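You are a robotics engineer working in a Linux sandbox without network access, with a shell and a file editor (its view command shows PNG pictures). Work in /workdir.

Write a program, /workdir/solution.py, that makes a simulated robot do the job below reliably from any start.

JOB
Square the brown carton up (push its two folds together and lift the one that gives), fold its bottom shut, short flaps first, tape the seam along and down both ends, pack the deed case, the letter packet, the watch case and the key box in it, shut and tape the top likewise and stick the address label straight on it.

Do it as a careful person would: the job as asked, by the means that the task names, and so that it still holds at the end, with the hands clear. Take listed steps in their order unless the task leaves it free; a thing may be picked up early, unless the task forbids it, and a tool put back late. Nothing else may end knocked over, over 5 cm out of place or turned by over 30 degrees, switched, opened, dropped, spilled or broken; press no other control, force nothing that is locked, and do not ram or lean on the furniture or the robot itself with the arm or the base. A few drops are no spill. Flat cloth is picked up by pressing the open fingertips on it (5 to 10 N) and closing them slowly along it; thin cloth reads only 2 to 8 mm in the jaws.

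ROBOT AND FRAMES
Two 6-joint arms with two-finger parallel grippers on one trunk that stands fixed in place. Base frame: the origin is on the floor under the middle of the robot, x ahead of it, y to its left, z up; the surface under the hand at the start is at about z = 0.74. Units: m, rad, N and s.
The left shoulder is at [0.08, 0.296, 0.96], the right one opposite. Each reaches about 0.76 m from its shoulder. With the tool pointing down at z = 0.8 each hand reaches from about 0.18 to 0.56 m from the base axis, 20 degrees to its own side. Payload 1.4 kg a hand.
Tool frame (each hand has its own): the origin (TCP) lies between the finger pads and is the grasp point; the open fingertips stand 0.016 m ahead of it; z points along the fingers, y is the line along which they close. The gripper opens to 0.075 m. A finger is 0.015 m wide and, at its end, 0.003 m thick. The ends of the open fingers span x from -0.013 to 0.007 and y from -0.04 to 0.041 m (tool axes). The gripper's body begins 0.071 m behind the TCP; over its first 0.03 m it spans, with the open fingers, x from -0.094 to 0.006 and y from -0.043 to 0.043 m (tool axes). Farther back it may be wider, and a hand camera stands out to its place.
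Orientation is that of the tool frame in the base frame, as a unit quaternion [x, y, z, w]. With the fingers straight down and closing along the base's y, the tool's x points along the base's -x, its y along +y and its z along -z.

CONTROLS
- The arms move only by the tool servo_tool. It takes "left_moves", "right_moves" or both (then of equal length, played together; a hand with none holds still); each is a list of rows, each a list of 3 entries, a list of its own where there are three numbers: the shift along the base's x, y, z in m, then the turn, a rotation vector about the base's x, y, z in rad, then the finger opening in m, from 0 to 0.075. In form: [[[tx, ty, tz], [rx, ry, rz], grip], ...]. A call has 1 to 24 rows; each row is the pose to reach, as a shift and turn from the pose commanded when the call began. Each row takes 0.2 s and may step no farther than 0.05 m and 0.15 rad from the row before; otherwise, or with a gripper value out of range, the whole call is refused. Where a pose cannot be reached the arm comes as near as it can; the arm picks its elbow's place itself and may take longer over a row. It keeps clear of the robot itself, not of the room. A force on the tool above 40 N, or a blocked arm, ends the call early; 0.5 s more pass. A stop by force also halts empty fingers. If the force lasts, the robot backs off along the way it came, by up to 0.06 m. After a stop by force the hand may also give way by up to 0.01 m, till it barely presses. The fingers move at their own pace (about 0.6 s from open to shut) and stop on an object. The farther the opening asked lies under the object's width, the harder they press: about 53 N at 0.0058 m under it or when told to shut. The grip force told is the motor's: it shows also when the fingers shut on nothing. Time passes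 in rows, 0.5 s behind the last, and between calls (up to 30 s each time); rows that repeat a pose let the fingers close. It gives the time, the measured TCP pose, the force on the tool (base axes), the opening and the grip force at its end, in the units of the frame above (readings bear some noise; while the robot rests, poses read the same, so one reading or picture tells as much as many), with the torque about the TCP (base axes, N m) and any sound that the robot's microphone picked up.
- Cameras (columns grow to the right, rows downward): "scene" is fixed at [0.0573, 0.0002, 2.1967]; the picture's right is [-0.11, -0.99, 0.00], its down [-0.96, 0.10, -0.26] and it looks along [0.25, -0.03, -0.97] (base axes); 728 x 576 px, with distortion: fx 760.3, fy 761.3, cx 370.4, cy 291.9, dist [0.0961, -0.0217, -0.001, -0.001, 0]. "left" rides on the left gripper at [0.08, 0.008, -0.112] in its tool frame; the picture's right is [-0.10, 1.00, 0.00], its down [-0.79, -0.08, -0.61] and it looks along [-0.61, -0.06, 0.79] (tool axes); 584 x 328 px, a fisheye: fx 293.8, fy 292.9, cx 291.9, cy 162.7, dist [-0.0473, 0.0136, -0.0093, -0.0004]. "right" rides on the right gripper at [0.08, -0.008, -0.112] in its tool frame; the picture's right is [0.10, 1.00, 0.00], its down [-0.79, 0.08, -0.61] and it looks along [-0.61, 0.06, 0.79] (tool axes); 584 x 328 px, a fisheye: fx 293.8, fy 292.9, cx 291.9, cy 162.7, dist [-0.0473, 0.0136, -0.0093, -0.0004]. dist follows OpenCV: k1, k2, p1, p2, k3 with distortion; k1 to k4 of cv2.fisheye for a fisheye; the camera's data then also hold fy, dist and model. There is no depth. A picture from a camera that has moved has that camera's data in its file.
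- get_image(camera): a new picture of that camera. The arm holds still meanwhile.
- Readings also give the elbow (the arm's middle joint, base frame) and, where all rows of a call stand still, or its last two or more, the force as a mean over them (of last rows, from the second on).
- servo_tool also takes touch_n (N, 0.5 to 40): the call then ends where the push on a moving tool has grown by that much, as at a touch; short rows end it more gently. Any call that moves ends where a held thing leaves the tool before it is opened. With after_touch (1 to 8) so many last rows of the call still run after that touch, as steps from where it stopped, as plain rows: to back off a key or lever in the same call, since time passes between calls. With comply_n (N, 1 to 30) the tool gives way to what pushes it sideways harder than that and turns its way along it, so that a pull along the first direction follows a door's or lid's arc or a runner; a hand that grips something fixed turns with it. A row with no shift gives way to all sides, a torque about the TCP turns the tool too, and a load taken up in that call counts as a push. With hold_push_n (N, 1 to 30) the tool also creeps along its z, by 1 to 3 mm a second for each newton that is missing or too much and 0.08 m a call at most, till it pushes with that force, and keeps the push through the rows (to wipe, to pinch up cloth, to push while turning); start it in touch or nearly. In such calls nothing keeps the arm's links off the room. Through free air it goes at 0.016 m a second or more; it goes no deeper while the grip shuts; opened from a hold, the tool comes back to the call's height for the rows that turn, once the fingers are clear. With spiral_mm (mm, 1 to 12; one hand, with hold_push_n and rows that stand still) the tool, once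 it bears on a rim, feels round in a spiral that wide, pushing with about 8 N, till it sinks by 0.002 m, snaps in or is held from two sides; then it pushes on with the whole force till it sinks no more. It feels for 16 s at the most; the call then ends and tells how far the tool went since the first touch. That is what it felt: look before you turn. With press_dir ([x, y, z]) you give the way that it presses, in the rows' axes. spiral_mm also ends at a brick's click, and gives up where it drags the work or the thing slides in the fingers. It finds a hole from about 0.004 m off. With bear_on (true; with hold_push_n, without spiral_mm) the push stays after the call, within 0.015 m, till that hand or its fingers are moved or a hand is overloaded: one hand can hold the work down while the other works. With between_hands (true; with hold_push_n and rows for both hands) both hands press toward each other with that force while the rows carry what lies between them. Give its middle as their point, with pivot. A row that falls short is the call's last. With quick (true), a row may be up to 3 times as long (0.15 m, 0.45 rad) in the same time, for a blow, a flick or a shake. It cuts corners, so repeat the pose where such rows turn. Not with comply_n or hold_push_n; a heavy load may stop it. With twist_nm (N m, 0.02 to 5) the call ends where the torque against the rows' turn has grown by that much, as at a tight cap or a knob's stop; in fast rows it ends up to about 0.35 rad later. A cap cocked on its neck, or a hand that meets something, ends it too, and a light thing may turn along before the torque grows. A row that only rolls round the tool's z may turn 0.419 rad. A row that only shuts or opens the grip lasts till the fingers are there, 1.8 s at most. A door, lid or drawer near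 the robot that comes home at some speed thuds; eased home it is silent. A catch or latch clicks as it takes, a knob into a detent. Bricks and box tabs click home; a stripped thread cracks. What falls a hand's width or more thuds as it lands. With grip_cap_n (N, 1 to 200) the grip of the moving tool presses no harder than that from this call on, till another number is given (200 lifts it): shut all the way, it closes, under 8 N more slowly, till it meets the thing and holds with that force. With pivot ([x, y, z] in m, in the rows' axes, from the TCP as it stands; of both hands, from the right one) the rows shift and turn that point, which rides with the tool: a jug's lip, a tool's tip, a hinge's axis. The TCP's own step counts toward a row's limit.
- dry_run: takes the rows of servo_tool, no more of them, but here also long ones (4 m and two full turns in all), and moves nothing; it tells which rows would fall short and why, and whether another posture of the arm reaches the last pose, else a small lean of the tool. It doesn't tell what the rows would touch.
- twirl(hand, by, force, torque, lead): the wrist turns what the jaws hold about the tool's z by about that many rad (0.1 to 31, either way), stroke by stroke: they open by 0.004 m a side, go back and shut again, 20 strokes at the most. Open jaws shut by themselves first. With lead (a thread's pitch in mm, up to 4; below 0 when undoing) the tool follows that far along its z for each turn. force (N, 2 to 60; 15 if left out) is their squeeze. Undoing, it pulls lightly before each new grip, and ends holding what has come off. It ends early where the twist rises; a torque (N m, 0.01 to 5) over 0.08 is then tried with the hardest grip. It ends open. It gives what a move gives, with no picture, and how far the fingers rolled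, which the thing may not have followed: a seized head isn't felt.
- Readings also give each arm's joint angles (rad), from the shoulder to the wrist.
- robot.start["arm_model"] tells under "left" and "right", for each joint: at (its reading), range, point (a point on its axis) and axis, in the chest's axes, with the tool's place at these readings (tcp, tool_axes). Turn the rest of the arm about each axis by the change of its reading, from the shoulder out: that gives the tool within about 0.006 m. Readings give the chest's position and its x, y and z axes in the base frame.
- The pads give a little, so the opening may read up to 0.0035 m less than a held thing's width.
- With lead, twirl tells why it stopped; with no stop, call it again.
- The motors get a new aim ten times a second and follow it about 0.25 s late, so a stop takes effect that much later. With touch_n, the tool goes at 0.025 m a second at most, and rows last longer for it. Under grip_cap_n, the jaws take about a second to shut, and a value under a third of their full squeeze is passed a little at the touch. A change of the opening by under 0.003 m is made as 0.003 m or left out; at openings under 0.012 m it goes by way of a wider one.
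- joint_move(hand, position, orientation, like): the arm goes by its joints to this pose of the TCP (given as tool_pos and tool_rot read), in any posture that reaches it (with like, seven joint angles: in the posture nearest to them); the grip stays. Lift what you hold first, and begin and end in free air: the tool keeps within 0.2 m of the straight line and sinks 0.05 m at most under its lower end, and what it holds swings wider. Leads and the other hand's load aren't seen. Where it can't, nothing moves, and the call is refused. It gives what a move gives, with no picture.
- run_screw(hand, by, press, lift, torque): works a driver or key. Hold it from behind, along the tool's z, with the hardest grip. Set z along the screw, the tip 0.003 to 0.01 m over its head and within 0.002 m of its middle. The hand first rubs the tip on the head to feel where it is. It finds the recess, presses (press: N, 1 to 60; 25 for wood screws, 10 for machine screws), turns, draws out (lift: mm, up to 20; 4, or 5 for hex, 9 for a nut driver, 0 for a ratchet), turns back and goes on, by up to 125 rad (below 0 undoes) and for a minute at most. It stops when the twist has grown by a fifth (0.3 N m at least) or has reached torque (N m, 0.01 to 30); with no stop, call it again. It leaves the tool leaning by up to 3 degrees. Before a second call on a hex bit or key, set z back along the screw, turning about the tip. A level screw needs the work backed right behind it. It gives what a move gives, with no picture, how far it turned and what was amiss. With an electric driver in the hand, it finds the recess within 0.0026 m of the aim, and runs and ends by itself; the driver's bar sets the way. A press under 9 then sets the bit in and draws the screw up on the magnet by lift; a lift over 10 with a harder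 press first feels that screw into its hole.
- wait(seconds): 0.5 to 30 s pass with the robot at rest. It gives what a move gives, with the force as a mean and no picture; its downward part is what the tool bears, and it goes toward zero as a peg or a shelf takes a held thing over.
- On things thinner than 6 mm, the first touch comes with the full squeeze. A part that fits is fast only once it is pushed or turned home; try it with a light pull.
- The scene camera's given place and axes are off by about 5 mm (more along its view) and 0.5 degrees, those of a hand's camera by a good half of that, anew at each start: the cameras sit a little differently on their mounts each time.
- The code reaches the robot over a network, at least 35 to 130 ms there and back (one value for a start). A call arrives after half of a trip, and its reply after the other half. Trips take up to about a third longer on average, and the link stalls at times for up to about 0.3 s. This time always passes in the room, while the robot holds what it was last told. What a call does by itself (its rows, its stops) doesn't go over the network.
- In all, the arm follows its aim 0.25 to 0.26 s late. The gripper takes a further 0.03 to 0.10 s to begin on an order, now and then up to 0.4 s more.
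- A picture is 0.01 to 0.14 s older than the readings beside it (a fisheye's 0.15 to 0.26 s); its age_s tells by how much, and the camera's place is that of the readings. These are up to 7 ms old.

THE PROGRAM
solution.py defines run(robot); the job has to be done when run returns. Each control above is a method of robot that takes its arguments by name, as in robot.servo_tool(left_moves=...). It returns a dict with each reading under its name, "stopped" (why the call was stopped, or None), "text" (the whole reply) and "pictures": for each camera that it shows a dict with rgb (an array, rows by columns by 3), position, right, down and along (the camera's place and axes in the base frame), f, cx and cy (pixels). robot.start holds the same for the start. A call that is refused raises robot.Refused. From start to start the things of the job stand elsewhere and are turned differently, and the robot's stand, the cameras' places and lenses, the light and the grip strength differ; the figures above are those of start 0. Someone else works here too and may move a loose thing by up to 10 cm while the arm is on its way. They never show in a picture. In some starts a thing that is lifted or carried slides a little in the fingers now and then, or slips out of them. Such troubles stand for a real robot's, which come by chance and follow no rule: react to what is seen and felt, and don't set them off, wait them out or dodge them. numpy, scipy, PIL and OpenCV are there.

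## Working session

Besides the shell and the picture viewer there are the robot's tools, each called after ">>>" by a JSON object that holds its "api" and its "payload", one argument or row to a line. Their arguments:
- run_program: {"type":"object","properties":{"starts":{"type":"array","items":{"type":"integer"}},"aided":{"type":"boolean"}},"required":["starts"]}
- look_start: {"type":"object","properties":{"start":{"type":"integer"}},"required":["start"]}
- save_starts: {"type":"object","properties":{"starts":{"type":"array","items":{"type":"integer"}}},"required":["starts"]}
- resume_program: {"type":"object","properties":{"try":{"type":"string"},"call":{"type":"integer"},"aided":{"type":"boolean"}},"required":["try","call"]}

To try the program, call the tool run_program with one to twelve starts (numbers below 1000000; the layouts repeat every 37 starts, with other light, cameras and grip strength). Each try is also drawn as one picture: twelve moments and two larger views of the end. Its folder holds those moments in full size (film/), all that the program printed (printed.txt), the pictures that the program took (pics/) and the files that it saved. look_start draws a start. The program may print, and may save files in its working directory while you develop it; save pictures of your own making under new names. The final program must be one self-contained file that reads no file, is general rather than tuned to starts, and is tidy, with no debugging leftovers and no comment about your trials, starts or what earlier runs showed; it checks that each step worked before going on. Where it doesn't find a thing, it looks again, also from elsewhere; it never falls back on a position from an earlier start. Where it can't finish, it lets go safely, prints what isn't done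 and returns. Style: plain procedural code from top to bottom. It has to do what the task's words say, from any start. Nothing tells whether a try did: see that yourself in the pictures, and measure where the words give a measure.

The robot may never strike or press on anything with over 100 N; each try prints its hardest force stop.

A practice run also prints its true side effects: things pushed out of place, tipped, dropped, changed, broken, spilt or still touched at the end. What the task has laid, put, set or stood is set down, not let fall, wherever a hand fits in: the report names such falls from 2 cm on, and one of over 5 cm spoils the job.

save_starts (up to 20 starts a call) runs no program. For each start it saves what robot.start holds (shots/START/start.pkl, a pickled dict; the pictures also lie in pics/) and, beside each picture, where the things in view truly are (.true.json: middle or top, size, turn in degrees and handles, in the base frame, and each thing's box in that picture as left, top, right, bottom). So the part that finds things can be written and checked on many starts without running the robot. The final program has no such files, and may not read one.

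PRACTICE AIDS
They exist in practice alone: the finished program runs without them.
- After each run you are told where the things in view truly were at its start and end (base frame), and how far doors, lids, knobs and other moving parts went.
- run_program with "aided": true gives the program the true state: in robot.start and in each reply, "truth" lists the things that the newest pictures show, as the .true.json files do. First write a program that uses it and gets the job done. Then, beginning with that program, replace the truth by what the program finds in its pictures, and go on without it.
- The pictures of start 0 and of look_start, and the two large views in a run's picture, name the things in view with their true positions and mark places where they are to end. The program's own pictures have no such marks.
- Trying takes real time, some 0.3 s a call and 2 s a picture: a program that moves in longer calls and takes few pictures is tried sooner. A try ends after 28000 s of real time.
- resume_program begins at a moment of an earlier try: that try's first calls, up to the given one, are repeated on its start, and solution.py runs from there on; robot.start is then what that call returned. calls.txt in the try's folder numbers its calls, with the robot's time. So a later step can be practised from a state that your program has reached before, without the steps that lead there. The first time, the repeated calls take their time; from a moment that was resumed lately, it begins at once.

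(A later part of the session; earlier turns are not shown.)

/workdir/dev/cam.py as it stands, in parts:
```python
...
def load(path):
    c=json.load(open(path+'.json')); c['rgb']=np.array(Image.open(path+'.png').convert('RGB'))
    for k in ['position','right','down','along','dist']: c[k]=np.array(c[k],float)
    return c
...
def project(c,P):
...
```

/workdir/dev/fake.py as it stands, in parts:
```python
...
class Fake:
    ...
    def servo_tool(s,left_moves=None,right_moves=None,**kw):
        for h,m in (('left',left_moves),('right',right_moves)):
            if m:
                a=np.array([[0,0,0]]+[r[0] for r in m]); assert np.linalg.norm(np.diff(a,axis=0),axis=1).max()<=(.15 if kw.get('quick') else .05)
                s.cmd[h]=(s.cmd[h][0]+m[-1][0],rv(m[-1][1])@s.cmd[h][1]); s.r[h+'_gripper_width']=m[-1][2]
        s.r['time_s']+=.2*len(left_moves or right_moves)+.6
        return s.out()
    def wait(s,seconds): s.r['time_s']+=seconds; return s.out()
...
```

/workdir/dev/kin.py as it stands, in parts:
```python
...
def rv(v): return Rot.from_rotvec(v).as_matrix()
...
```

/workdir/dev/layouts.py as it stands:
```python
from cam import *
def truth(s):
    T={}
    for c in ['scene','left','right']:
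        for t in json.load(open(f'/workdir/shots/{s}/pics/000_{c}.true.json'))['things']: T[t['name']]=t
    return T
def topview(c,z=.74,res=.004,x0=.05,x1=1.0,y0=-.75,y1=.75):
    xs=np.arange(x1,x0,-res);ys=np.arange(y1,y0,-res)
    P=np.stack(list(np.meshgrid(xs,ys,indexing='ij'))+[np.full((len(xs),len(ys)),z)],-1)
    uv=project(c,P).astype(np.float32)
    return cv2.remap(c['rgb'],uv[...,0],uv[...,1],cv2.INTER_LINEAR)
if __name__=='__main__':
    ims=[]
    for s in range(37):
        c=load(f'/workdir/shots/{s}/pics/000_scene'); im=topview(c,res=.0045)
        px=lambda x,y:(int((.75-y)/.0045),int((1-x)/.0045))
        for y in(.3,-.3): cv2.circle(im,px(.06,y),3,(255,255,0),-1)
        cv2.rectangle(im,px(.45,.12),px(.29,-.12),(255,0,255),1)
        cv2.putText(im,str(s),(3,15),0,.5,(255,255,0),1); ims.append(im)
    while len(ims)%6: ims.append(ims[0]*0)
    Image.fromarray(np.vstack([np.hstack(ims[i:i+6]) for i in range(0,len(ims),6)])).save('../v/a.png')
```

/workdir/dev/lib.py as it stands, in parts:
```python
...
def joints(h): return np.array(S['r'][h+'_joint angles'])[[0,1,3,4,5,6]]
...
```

View /workdir/v/a.png

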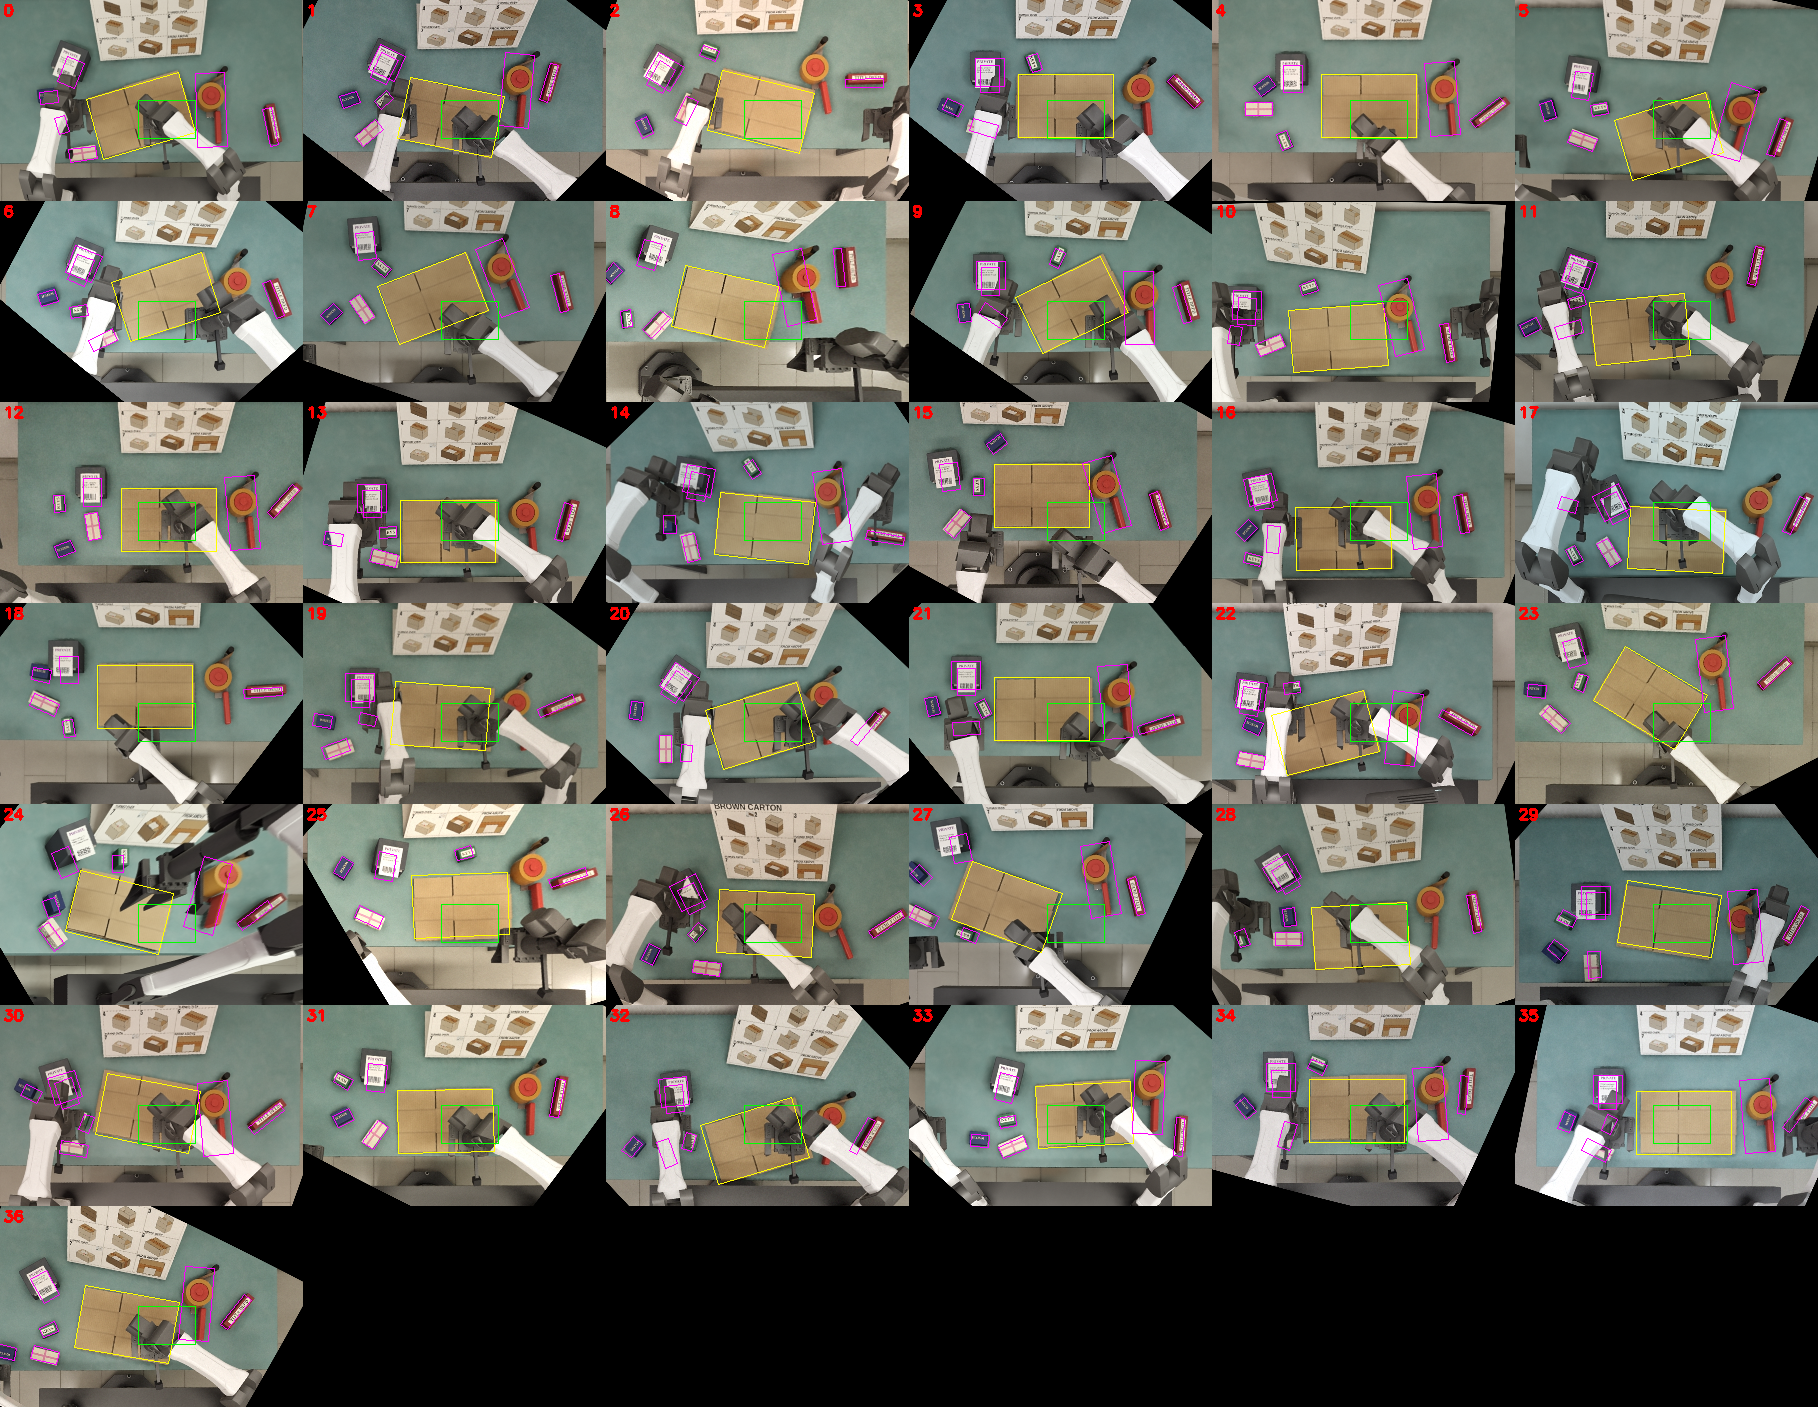

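```bash
cd /workdir/dev; cat > /tmp/a.py <<'E'
import sys,pickle; sys.path.insert(0,'/workdir/dev')
from layouts import *
from kin import *
np.set_printoptions(precision=2,suppress=True,linewidth=200)
def chroma(c):
    L=np.log(cv2.GaussianBlur(c['rgb'].astype(np.float32),(0,0),.7)+6); return np.dstack([L[...,0]-L[...,1],L[...,2]-L[...,1],L[...,1]])
D={}; ch=[]
for s in range(37):
    T=truth(s); c=load(f'/workdir/shots/{s}/pics/000_scene'); C=chroma(c)
    d=pickle.load(open(f'/workdir/shots/{s}/start.pkl','rb')); ch.append(np.r_[d['chest position'],d['chest axes'][0]])
    P=np.stack(np.meshgrid(np.linspace(.35,.65,40),np.linspace(-.65,.65,100),[.74]),-1).reshape(-1,3); uv=project(c,P).round().astype(int); ok=(uv>=0).all(1)&(uv<C.shape[1::-1]).all(1)
    A=C[uv[ok,1],uv[ok,0]]; t=np.percentile(A[:,0],10); t0=np.median(A[abs(A[:,0]-t)<.05],0); D.setdefault('T0',[]).append(t0[None])
    D.setdefault('table',[]).append(A[abs(A[:,0]-t0[0])<.1]-t0)
    for t in json.load(open(f'/workdir/shots/{s}/pics/000_scene.true.json'))['things']:
        if 'box' in t and 'size' in t and 'centre' in t:
            g=np.stack(np.meshgrid(np.linspace(-.35,.35,9),np.linspace(-.35,.35,9),[.5]),-1).reshape(-1,3)*t['size']
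            G=[(t['name'],g)]
            if 'gun' in t['name']: G=[('hub',np.array([.033,.007,.027])+g*[.15,.35,0]),('roll',np.array([[.033+.046*np.cos(a),.007+.046*np.sin(a),.026] for a in range(20)]))]
            for n,g in G:
                uv=project(c,g@rv([0,0,np.radians(t['yaw'])]).T+t['centre']).round().astype(int); ok=(uv>=0).all(1)&(uv<C.shape[1::-1]).all(1)
                D.setdefault(n,[]).append(C[uv[ok,1],uv[ok,0]]-t0)
        elif t['name']=='brown carton back wall' and 'box' in t:
            uv=project(c,np.array(t['centre'])+np.random.uniform(-.05,.05,(80,3))*[1,1,0]).round().astype(int); D.setdefault('carton',[]).append(C[uv[:,1],uv[:,0]]-t0)
print(np.ptp(ch,axis=0)*1000,list(d))
im=np.full((700,1500,3),255,np.uint8); cols=dict(table=(0,160,160),carton=(200,150,80),hub=(255,0,0),roll=(255,140,0)); cols.update({'deed case':(120,0,0),'watch case':(0,0,255),'key box':(0,200,0),'letter packet':(255,0,255),'address label':(150,150,150),'label feeder':(0,0,0)})
for n,v in D.items():
    A=np.vstack(v); print(n,len(A),np.percentile(A,[10,50,90],axis=0).T.round(2).tolist())
    if n in cols:
        for a in A[np.random.permutation(len(A))[:1200]]:
            cv2.circle(im,(int(250+a[0]*330),int(330-a[1]*330)),1,cols[n],-1); cv2.circle(im,(int(1000+a[0]*330),int(280-a[2]*250)),1,cols[n],-1)
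for x in np.arange(-.5,1.6,.5):
    for o in (250,1000): cv2.line(im,(int(o+x*330),0),(int(o+x*330),700),(200,200,200))
for y in np.arange(-1.5,1.1,.5): cv2.line(im,(0,int(330-y*330)),(760,int(330-y*330)),(200,200,200)); cv2.line(im,(800,int(280-y*250)),(1500,int(280-y*250)),(200,200,200))
Image.fromarray(im).save('/workdir/v/a.png')
E
python /tmp/a.py
```

```text
[0.5 0.4 0.5 0.  0.4 0. ] ['stopped', 'text', 'time_s', 'left_tool_pos', 'left_tool_rot', 'left_force', 'left_ft_torque', 'left_gripper_width', 'left_gripper_force', 'left_joint angles', 'left_elbow', 'right_tool_pos', 'right_tool_rot', 'right_force', 'right_ft_torque', 'right_gripper_width', 'right_gripper_force', 'right_joint angles', 'right_elbow', 'chest position', 'chest axes', 'pictures', 'arm_model']
T0 37 [[-0.2, -0.18, -0.13], [-0.1, -0.07, -0.02], [4.86, 4.94, 5.11]]
table 77508 [[-0.02, 0.0, 0.02], [-0.01, -0.0, 0.01], [-0.17, -0.0, 0.06]]
deed case 2997 [[0.2, 0.28, 0.93], [-0.05, -0.03, 0.01], [-0.84, 0.04, 0.4]]
letter packet 2673 [[0.19, 0.24, 0.54], [-0.07, -0.03, 0.16], [-0.04, 0.34, 0.43]]
watch case 2835 [[0.04, 0.09, 0.21], [0.04, 0.44, 0.5], [-0.85, -0.72, -0.17]]
address label 2997 [[0.18, 0.2, 0.23], [-0.0, 0.02, 0.04], [-0.28, 0.39, 0.51]]
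carton 2880 [[0.21, 0.31, 0.38], [-0.3, -0.23, 0.01], [-0.77, -0.08, 0.12]]
hub 1863 [[1.03, 1.13, 1.21], [-0.15, -0.12, -0.1], [-0.82, -0.71, -0.6]]
roll 460 [[0.25, 0.51, 0.94], [-0.73, -0.64, -0.11], [-0.68, -0.1, -0.04]]
key box 2754 [[-0.19, 0.17, 0.23], [-0.21, -0.05, -0.01], [-0.5, 0.01, 0.42]]
label feeder 1782 [[0.16, 0.2, 0.24], [-0.01, 0.03, 0.07], [-0.6, 0.31, 0.49]]
brown carton 405 [[0.29, 0.32, 0.35], [-0.27, -0.25, -0.22], [-0.06, 0.01, 0.07]]
```

View /workdir/v/a.png

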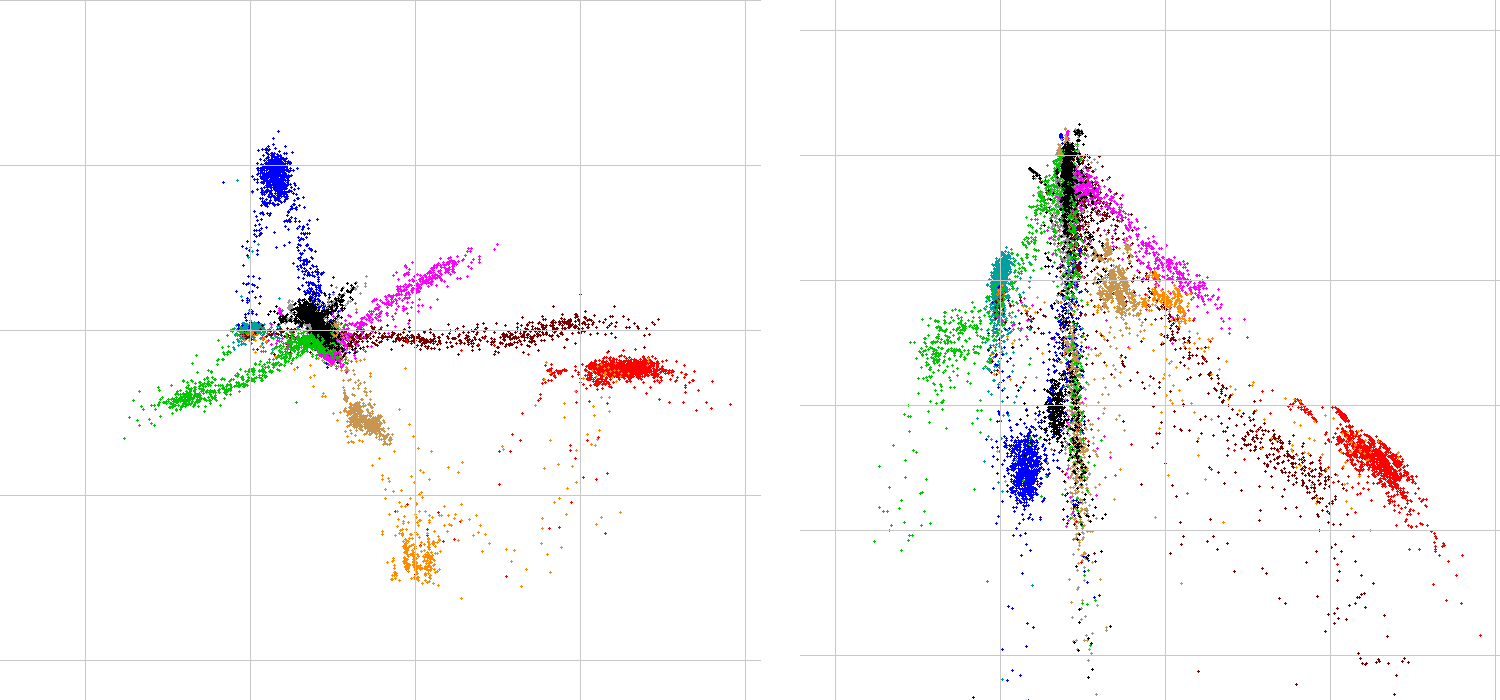

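```bash
cd /workdir/dev; grep -n -A14 "def model_edges" calfit.py; ls ../runs/009_start4; timeout 500 python calglob2.py ../runs/009_start4/cal.pkl 2>&1 | grep -v "sg\|dir" | head -60 | grep -A2 " off \| off+g \|^\[ *[-0-9]" | head -40; grep -n "look\|view\|for " ../runs/009_start4/solution.py
```

```text
9:def model_edges(cx,cy):
10-    # (a,b,outward,ztop,zbot)
11-    E=[]
12-    def e(x0,y0,x1,y1,n,zt,zb): E.append((np.array([cx+x0,cy+y0]),np.array([cx+x1,cy+y1]),np.array(n,float),zt,zb))
13-    for s in(-1,1):
14-        e(s*.131,-.27,s*.131,-.125,[s,0],.753,.7495)
15-        e(s*.131,-.115,s*.131,-.045,[s,0],.753,.7402)
16-        e(s*.131,-.03,s*.131,.11,[s,0],.7435,.7402)
17-    e(-.045,-.28,.045,-.28,[0,-1],.753,.7465)
18-    e(-.045,.12,.045,.12,[0,1],.7465,.7402)
19-    return E
20-def fit(c,cx,cy,show=False):
21-    rgb=c['rgb'].astype(float)+8; f=gaussian_filter((rgb[...,0]-rgb[...,1])/(rgb[...,0]+rgb[...,1]),.6)
22-    V=gaussian_filter(rgb.max(2),.6)
23-    t0=np.median(f[(f<np.percentile(f[V>60],3)+.05)&(V>60)]); f=f-t0-.10
cal.pkl
cal.pkl.fit
cal.pkl.m
calls.txt
film
film.png
pics
printed.txt
solution.py
left 32 off med 0.47 p90 1.19 mount [ 3.71 -3.21 -5.48] [-0.07 -0.05  0.14]
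[[ 0.59  0.44  0.04  1.1   1.77 -0.54]]
left 32 off+g med 0.43 p90 1.10 mount [ 4.   -3.31 -4.73] [-0.07 -0.09  0.16]
[[ 0.53  0.42  0.    1.22  1.78 -0.66]
 [ 0.    0.01 -0.03  0.37  0.24  8.35]]
--
[ 8.84  7.86  7.55 -7.25 -7.11 -4.24  1.85  2.31  1.6   2.57  1.06  1.6 ]
right 32 off med 0.39 p90 1.02 mount [ 1.87  3.99 -0.6 ] [ 0.1  -0.05 -0.04]
[[-0.59  0.43 -0.57 -0.79 -1.46  0.54]]
right 32 off+g med 0.35 p90 0.95 mount [1.   3.91 1.23] [0.04 0.01 0.02]
[[-0.61 -0.41 -0.05 -0.85 -1.46  0.52]
 [-0.    0.06 -0.01  0.4   0.57  2.23]]
--
[-2.56 -3.35 -3.63  3.01  3.55  6.89  0.47  2.44 -0.23  3.46 -0.08  1.74]
9:    for h in H:
```

```bash
mkdir -p /workdir/dev/src; cd /workdir/dev/src; cat > a_core.py <<'E'
"""Squares up the brown carton, tapes its bottom, packs it, tapes its top and labels it."""
import cv2
import numpy as np
from scipy.optimize import least_squares
from scipy.spatial.transform import Rotation

HANDS = ("left", "right")
SIDE = {"left": 1, "right": -1}
X, Y, Z = np.eye(3)
DOWN = np.diag([-1.0, 1.0, -1.0])
TABLE = 0.74
OPEN = 0.075
TIP = np.array([-0.003, 0.0, 0.016])

JOINT_LOW = np.array([-2.583, -1.536, 0.35, -1.536, 0.035, -2.059])
JOINT_HIGH = np.array([3.019, 2.059, 3.054, 1.536, 3.107, 2.059])
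STIFFNESS = np.array([80.0, 80.0, 80.0, 10.0, 10.0, 10.0])
MOUNTING_PLATE = (np.array([0.05, 0.0, 0.861]), np.eye(3), np.array([0.121, 0.425, 0.031]))

STATE = {}
ARM = {}
THINGS = {}


class Trouble(Exception):
    """A step did not work."""


# ---------------------------------------------------------------- geometry

def unit(v):
    v = np.asarray(v, float)
    return v / np.linalg.norm(v, axis=-1, keepdims=True)


def rot(vector):
    return cv2.Rodrigues(np.asarray(vector, float))[0]


def rotvec(matrix):
    return Rotation.from_matrix(matrix).as_rotvec()


def yawed(angle):
    return rot([0, 0, angle])


def wrap(angle, period=2 * np.pi):
    return (angle + period / 2) % period - period / 2


def axes_from(z, x):
    """Axes with this z, and with x as near to the given one as may be."""
    z = unit(z)
    x = unit(x - z * np.dot(x, z))
    return np.column_stack([x, np.cross(z, x), z])


def box_corners(half):
    return np.array([[i, j, k] for i in (-1, 1) for j in (-1, 1) for k in (-1, 1)]) * half


def box_gap(centres, radii, box):
    """How far some balls stay from a box (middle, axes, half sizes)."""
    out = np.abs((centres - box[0]) @ box[1]) - box[2]
    return (np.linalg.norm(np.maximum(out, 0), axis=1) + np.minimum(out.max(1), 0) - radii).min()


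# ---------------------------------------------------------------- the arms' build

def chain(hand, q):
    """Tool position, tool axes, and a point on and the axis of each joint."""
    s = SIDE[hand]
    axes = np.array([[0, 0, -s], Y, Y, Y, [-s, 0, 0], Y], float)
    links = np.array([[0.06, 0.3 * s, 0.92], [0.02, 0, 0.04], [0, 0, 0.264], [-0.06, 0, 0.245], [0, 0, 0.074],
                      [0, 0, 0]])
    place, turn, points = np.zeros(3), np.eye(3), np.zeros((6, 3))
    for i in range(6):
        place = points[i] = place + turn @ links[i]
        turn = turn @ rot(axes[i] * q[i])
        axes[i] = turn @ axes[i]
    return place + turn @ [0.044, -0.1663 * s, 0], turn @ [[1, 0, 0], [0, 0, -s], [0, s, 0]], points, axes


def joints_for(hand, pose):
    """The joint angles that give a tool pose; None where it is too far off."""
    s = SIDE[hand]
    wrist = pose[0] - pose[1] @ [0.044, 0, 0.1663] - [0.06, 0.3 * s, 0.96]
    swing = np.arctan2(wrist[1], wrist[0])
    local = yawed(-swing) @ pose[1]
    pitch = np.arctan2(local[0, 2], local[2, 2]) % (2 * np.pi)
    out = np.hypot(wrist[0], wrist[1]) - 0.02 - 0.074 * np.sin(pitch)
    up = wrist[2] - 0.074 * np.cos(pitch)
    upper, lower = 0.264, np.hypot(0.06, 0.245)
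    cosine = (out ** 2 + up ** 2 - upper ** 2 - lower ** 2) / (2 * upper * lower)
    if abs(cosine) > 1:
        return None
    bend = np.arccos(cosine)
    shoulder = np.arctan2(out, up) - np.arctan2(lower * np.sin(bend), upper + lower * cosine)
    elbow = bend + np.arctan2(0.06, 0.245)
    return np.array([-s * swing, shoulder, elbow, wrap(pitch - shoulder - elbow),
                     np.arccos(np.clip(-s * local[1, 2], -1, 1)), np.arctan2(-s * local[1, 0], local[1, 1])])


def reach_margin(hand, pose):
    """How many radians the joints stay from their ends."""
    q = joints_for(hand, pose)
    return -1.0 if q is None else min((q - JOINT_LOW).min(), (JOINT_HIGH - q).min())


def hand_balls(opening):
    """Balls (x, y, z, radius) round fingers, gripper and camera; the first six are the fingers' ends."""
    half = opening / 2
    finger = [(-0.003, half + 0.002, 0.009, 0.007), (-0.008, half + 0.004, -0.008, 0.012),
              (-0.018, half + 0.006, -0.028, 0.018), (-0.012, half + 0.01, -0.055, 0.018),
              (-0.044, half + 0.01, -0.052, 0.02), (-0.076, half + 0.01, -0.058, 0.018),
              (-0.012, 0.025, -0.086, 0.022), (-0.044, 0.025, -0.086, 0.022), (-0.076, 0.025, -0.086, 0.022)]
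    balls = [(x, s * y, z, r) for x, y, z, r in finger for s in (-1, 1)]
    balls += [(-0.044, 0, z, 0.034) for z in (-0.115, -0.14, -0.166)]
    return np.array(balls + [(0.04, 0, -0.115, 0.018), (0.085, 0, -0.122, 0.03)])


def arm_balls(hand, pose, opening):
    """Centres and radii of balls round the hand, what it holds, the wrist and the forearm."""
    balls = np.vstack([hand_balls(opening), ARM[hand]["held balls"]])
    centres, radii = pose[0] + balls[:, :3] @ pose[1].T, balls[:, 3]
    q = joints_for(hand, pose)
    if q is None:
        return centres, radii
    _, _, points, axes = chain(hand, q)
    motor = points[4] + np.outer([0.03, 0.068], axes[4] * SIDE[hand])
    forearm = np.linspace(points[2], points[3], 6)
    return np.vstack([centres, motor, forearm]), np.r_[radii, 0.04, 0.04, 0.05, [0.04] * 4, 0.045]


def arms_gap(one, other):
    return (np.linalg.norm(one[0][:, None] - other[0], axis=2) - one[1][:, None] - other[1]).min()


def joint_torques(hand, q, loads):
    """What outer forces (point in the tool's frame, force) do at the joints."""
    place, turn, points, axes = chain(hand, q)
    return sum(((axes * np.cross(place + turn @ at - points, force)).sum(1) for at, force in loads), np.zeros(6))


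# ---------------------------------------------------------------- moving
# A pose is (position, axes) or (position, axes, push): where the tool truly is to be, and with
# what force it is to bear on the work there. The soft joints are commanded beyond it to match.

def read_joints(hand):
    return np.array(STATE["reply"][hand + "_joint angles"])[[0, 1, 3, 4, 5, 6]]


def read_pose(hand):
    reply = STATE["reply"]
    return np.array(reply[hand + "_tool_pos"], float), Rotation.from_quat(reply[hand + "_tool_rot"]).as_matrix()


def true_pose(hand):
    place, turn, _, _ = chain(hand, read_joints(hand) + ARM[hand]["offset"])
    return place + ARM[hand]["shift"], turn


def opening_of(hand):
    return STATE["reply"][hand + "_gripper_width"]


def begin(robot):
    STATE.update(robot=robot, reply=robot.start, table={}, work=None)
    THINGS.clear()
    for hand in HANDS:
        ARM[hand] = {"sent": read_pose(hand), "aim": read_pose(hand), "opening": min(OPEN, opening_of(hand)),
                     "offset": np.zeros(6), "shift": np.zeros(3), "mount": np.zeros(6), "trim": np.zeros(6),
                     "weight": [], "point": TIP, "held balls": np.zeros((0, 4))}


def command_for(hand, pose):
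    arm = ARM[hand]
    q = joints_for(hand, (pose[0] - arm["shift"], pose[1]))
    if q is None:
        raise Trouble("a place is out of the %s arm's reach" % hand)
    loads = arm["weight"] + [(arm["point"], -np.asarray(push, float)) for push in pose[2:]]
    q = q - arm["offset"] + arm["trim"] - joint_torques(hand, q, loads) / STIFFNESS
    return chain(hand, np.clip(q, JOINT_LOW + 0.01, JOINT_HIGH - 0.01))[:2]


def between(a, b, count):
    """Poses in even steps from a (left out) to b."""
    turn = rotvec(b[1] @ a[1].T)
    pushes = [np.asarray(pose[2], float) if len(pose) > 2 else np.zeros(3) for pose in (a, b)]
    return [(a[0] + (b[0] - a[0]) * t, rot(turn * t) @ a[1], pushes[0] + (pushes[1] - pushes[0]) * t)
            for t in np.arange(1, count + 1) / count]


def steps_between(a, b, step, turn):
    return max(1, int(np.ceil(max(np.linalg.norm(b[0] - a[0]) / step, np.linalg.norm(rotvec(b[1] @ a[1].T)) / turn))))


def play(paths, **options):
    """Runs lists of poses, one list a hand, side by side. Tells whether they ran to their end."""
    rows, last = {hand: [] for hand in paths}, {hand: ARM[hand]["sent"] for hand in paths}
    for i in range(max(map(len, paths.values()))):
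        ahead = {hand: command_for(hand, path[min(i, len(path) - 1)]) for hand, path in paths.items()}
        count = max(steps_between(last[hand], ahead[hand], 0.048, 0.147) for hand in paths)
        for hand in paths:
            rows[hand] += between(last[hand], ahead[hand], count)
        last = ahead
    total = max(map(len, rows.values()))
    for part in np.array_split(np.arange(total), -(-total // 24)):
        moves = {}
        for hand in paths:
            place, turn = ARM[hand]["sent"]
            moves[hand + "_moves"] = [[(rows[hand][i][0] - place).tolist(), rotvec(rows[hand][i][1] @ turn.T).tolist(),
                                       float(ARM[hand]["opening"])] for i in part]
        reply = STATE["reply"] = STATE["robot"].servo_tool(**moves, **options)
        for hand in paths:
            ARM[hand]["sent"] = rows[hand][part[-1]][:2]
        if reply["stopped"] or "out of reach" in reply["text"]:
            for hand in paths:
                ARM[hand].update(sent=commanded_pose(hand), aim=true_pose(hand))
            return False
    for hand, path in paths.items():
        ARM[hand]["aim"] = path[-1]
    return True


def motor_torques(hand):
    """What the joints bear beyond the arm's own weight."""
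    place, _, points, axes = chain(hand, read_joints(hand))
    force, torque = (np.array(STATE["reply"][hand + name]) for name in ("_force", "_ft_torque"))
    return (axes * (np.cross(place - points, force) + torque)).sum(1)


def commanded_pose(hand):
    """The pose that the motors aim at, from where the joints are and what they bear."""
    return chain(hand, read_joints(hand) - motor_torques(hand) / STIFFNESS)[:2]


def lines(ways, step, turn):
    paths, last = {hand: [] for hand in ways}, {hand: ARM[hand]["aim"] for hand in ways}
    for i in range(max(map(len, ways.values()))):
        ahead = {hand: way[min(i, len(way) - 1)] for hand, way in ways.items()}
        count = max(steps_between(last[hand], ahead[hand], step, turn) for hand in ways)
        for hand in ways:
            paths[hand] += between(last[hand], ahead[hand], count)
        last = ahead
    return paths


def move(ways, step=0.03, turn=0.12, **options):
    """Goes in straight lines through the given poses, the hands in step."""
    return play(lines(ways, step, turn), **options)


def shifted(pose, by, push=(0, 0, 0)):
    return pose[0] + by, pose[1], np.asarray(push, float)


def tip_pose(point, axes, push=(0, 0, 0)):
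    """The tool pose that has the fingertips at a point."""
    return point - axes @ TIP, axes, np.asarray(push, float)


def set_opening(hands, opening, **options):
    for hand in hands:
        ARM[hand]["opening"] = opening
    return play({hand: [ARM[hand]["aim"]] for hand in hands}, **options)


def pause(seconds=0.5):
    STATE["reply"] = STATE["robot"].wait(seconds=seconds)
E
```

```text
(no output)
```

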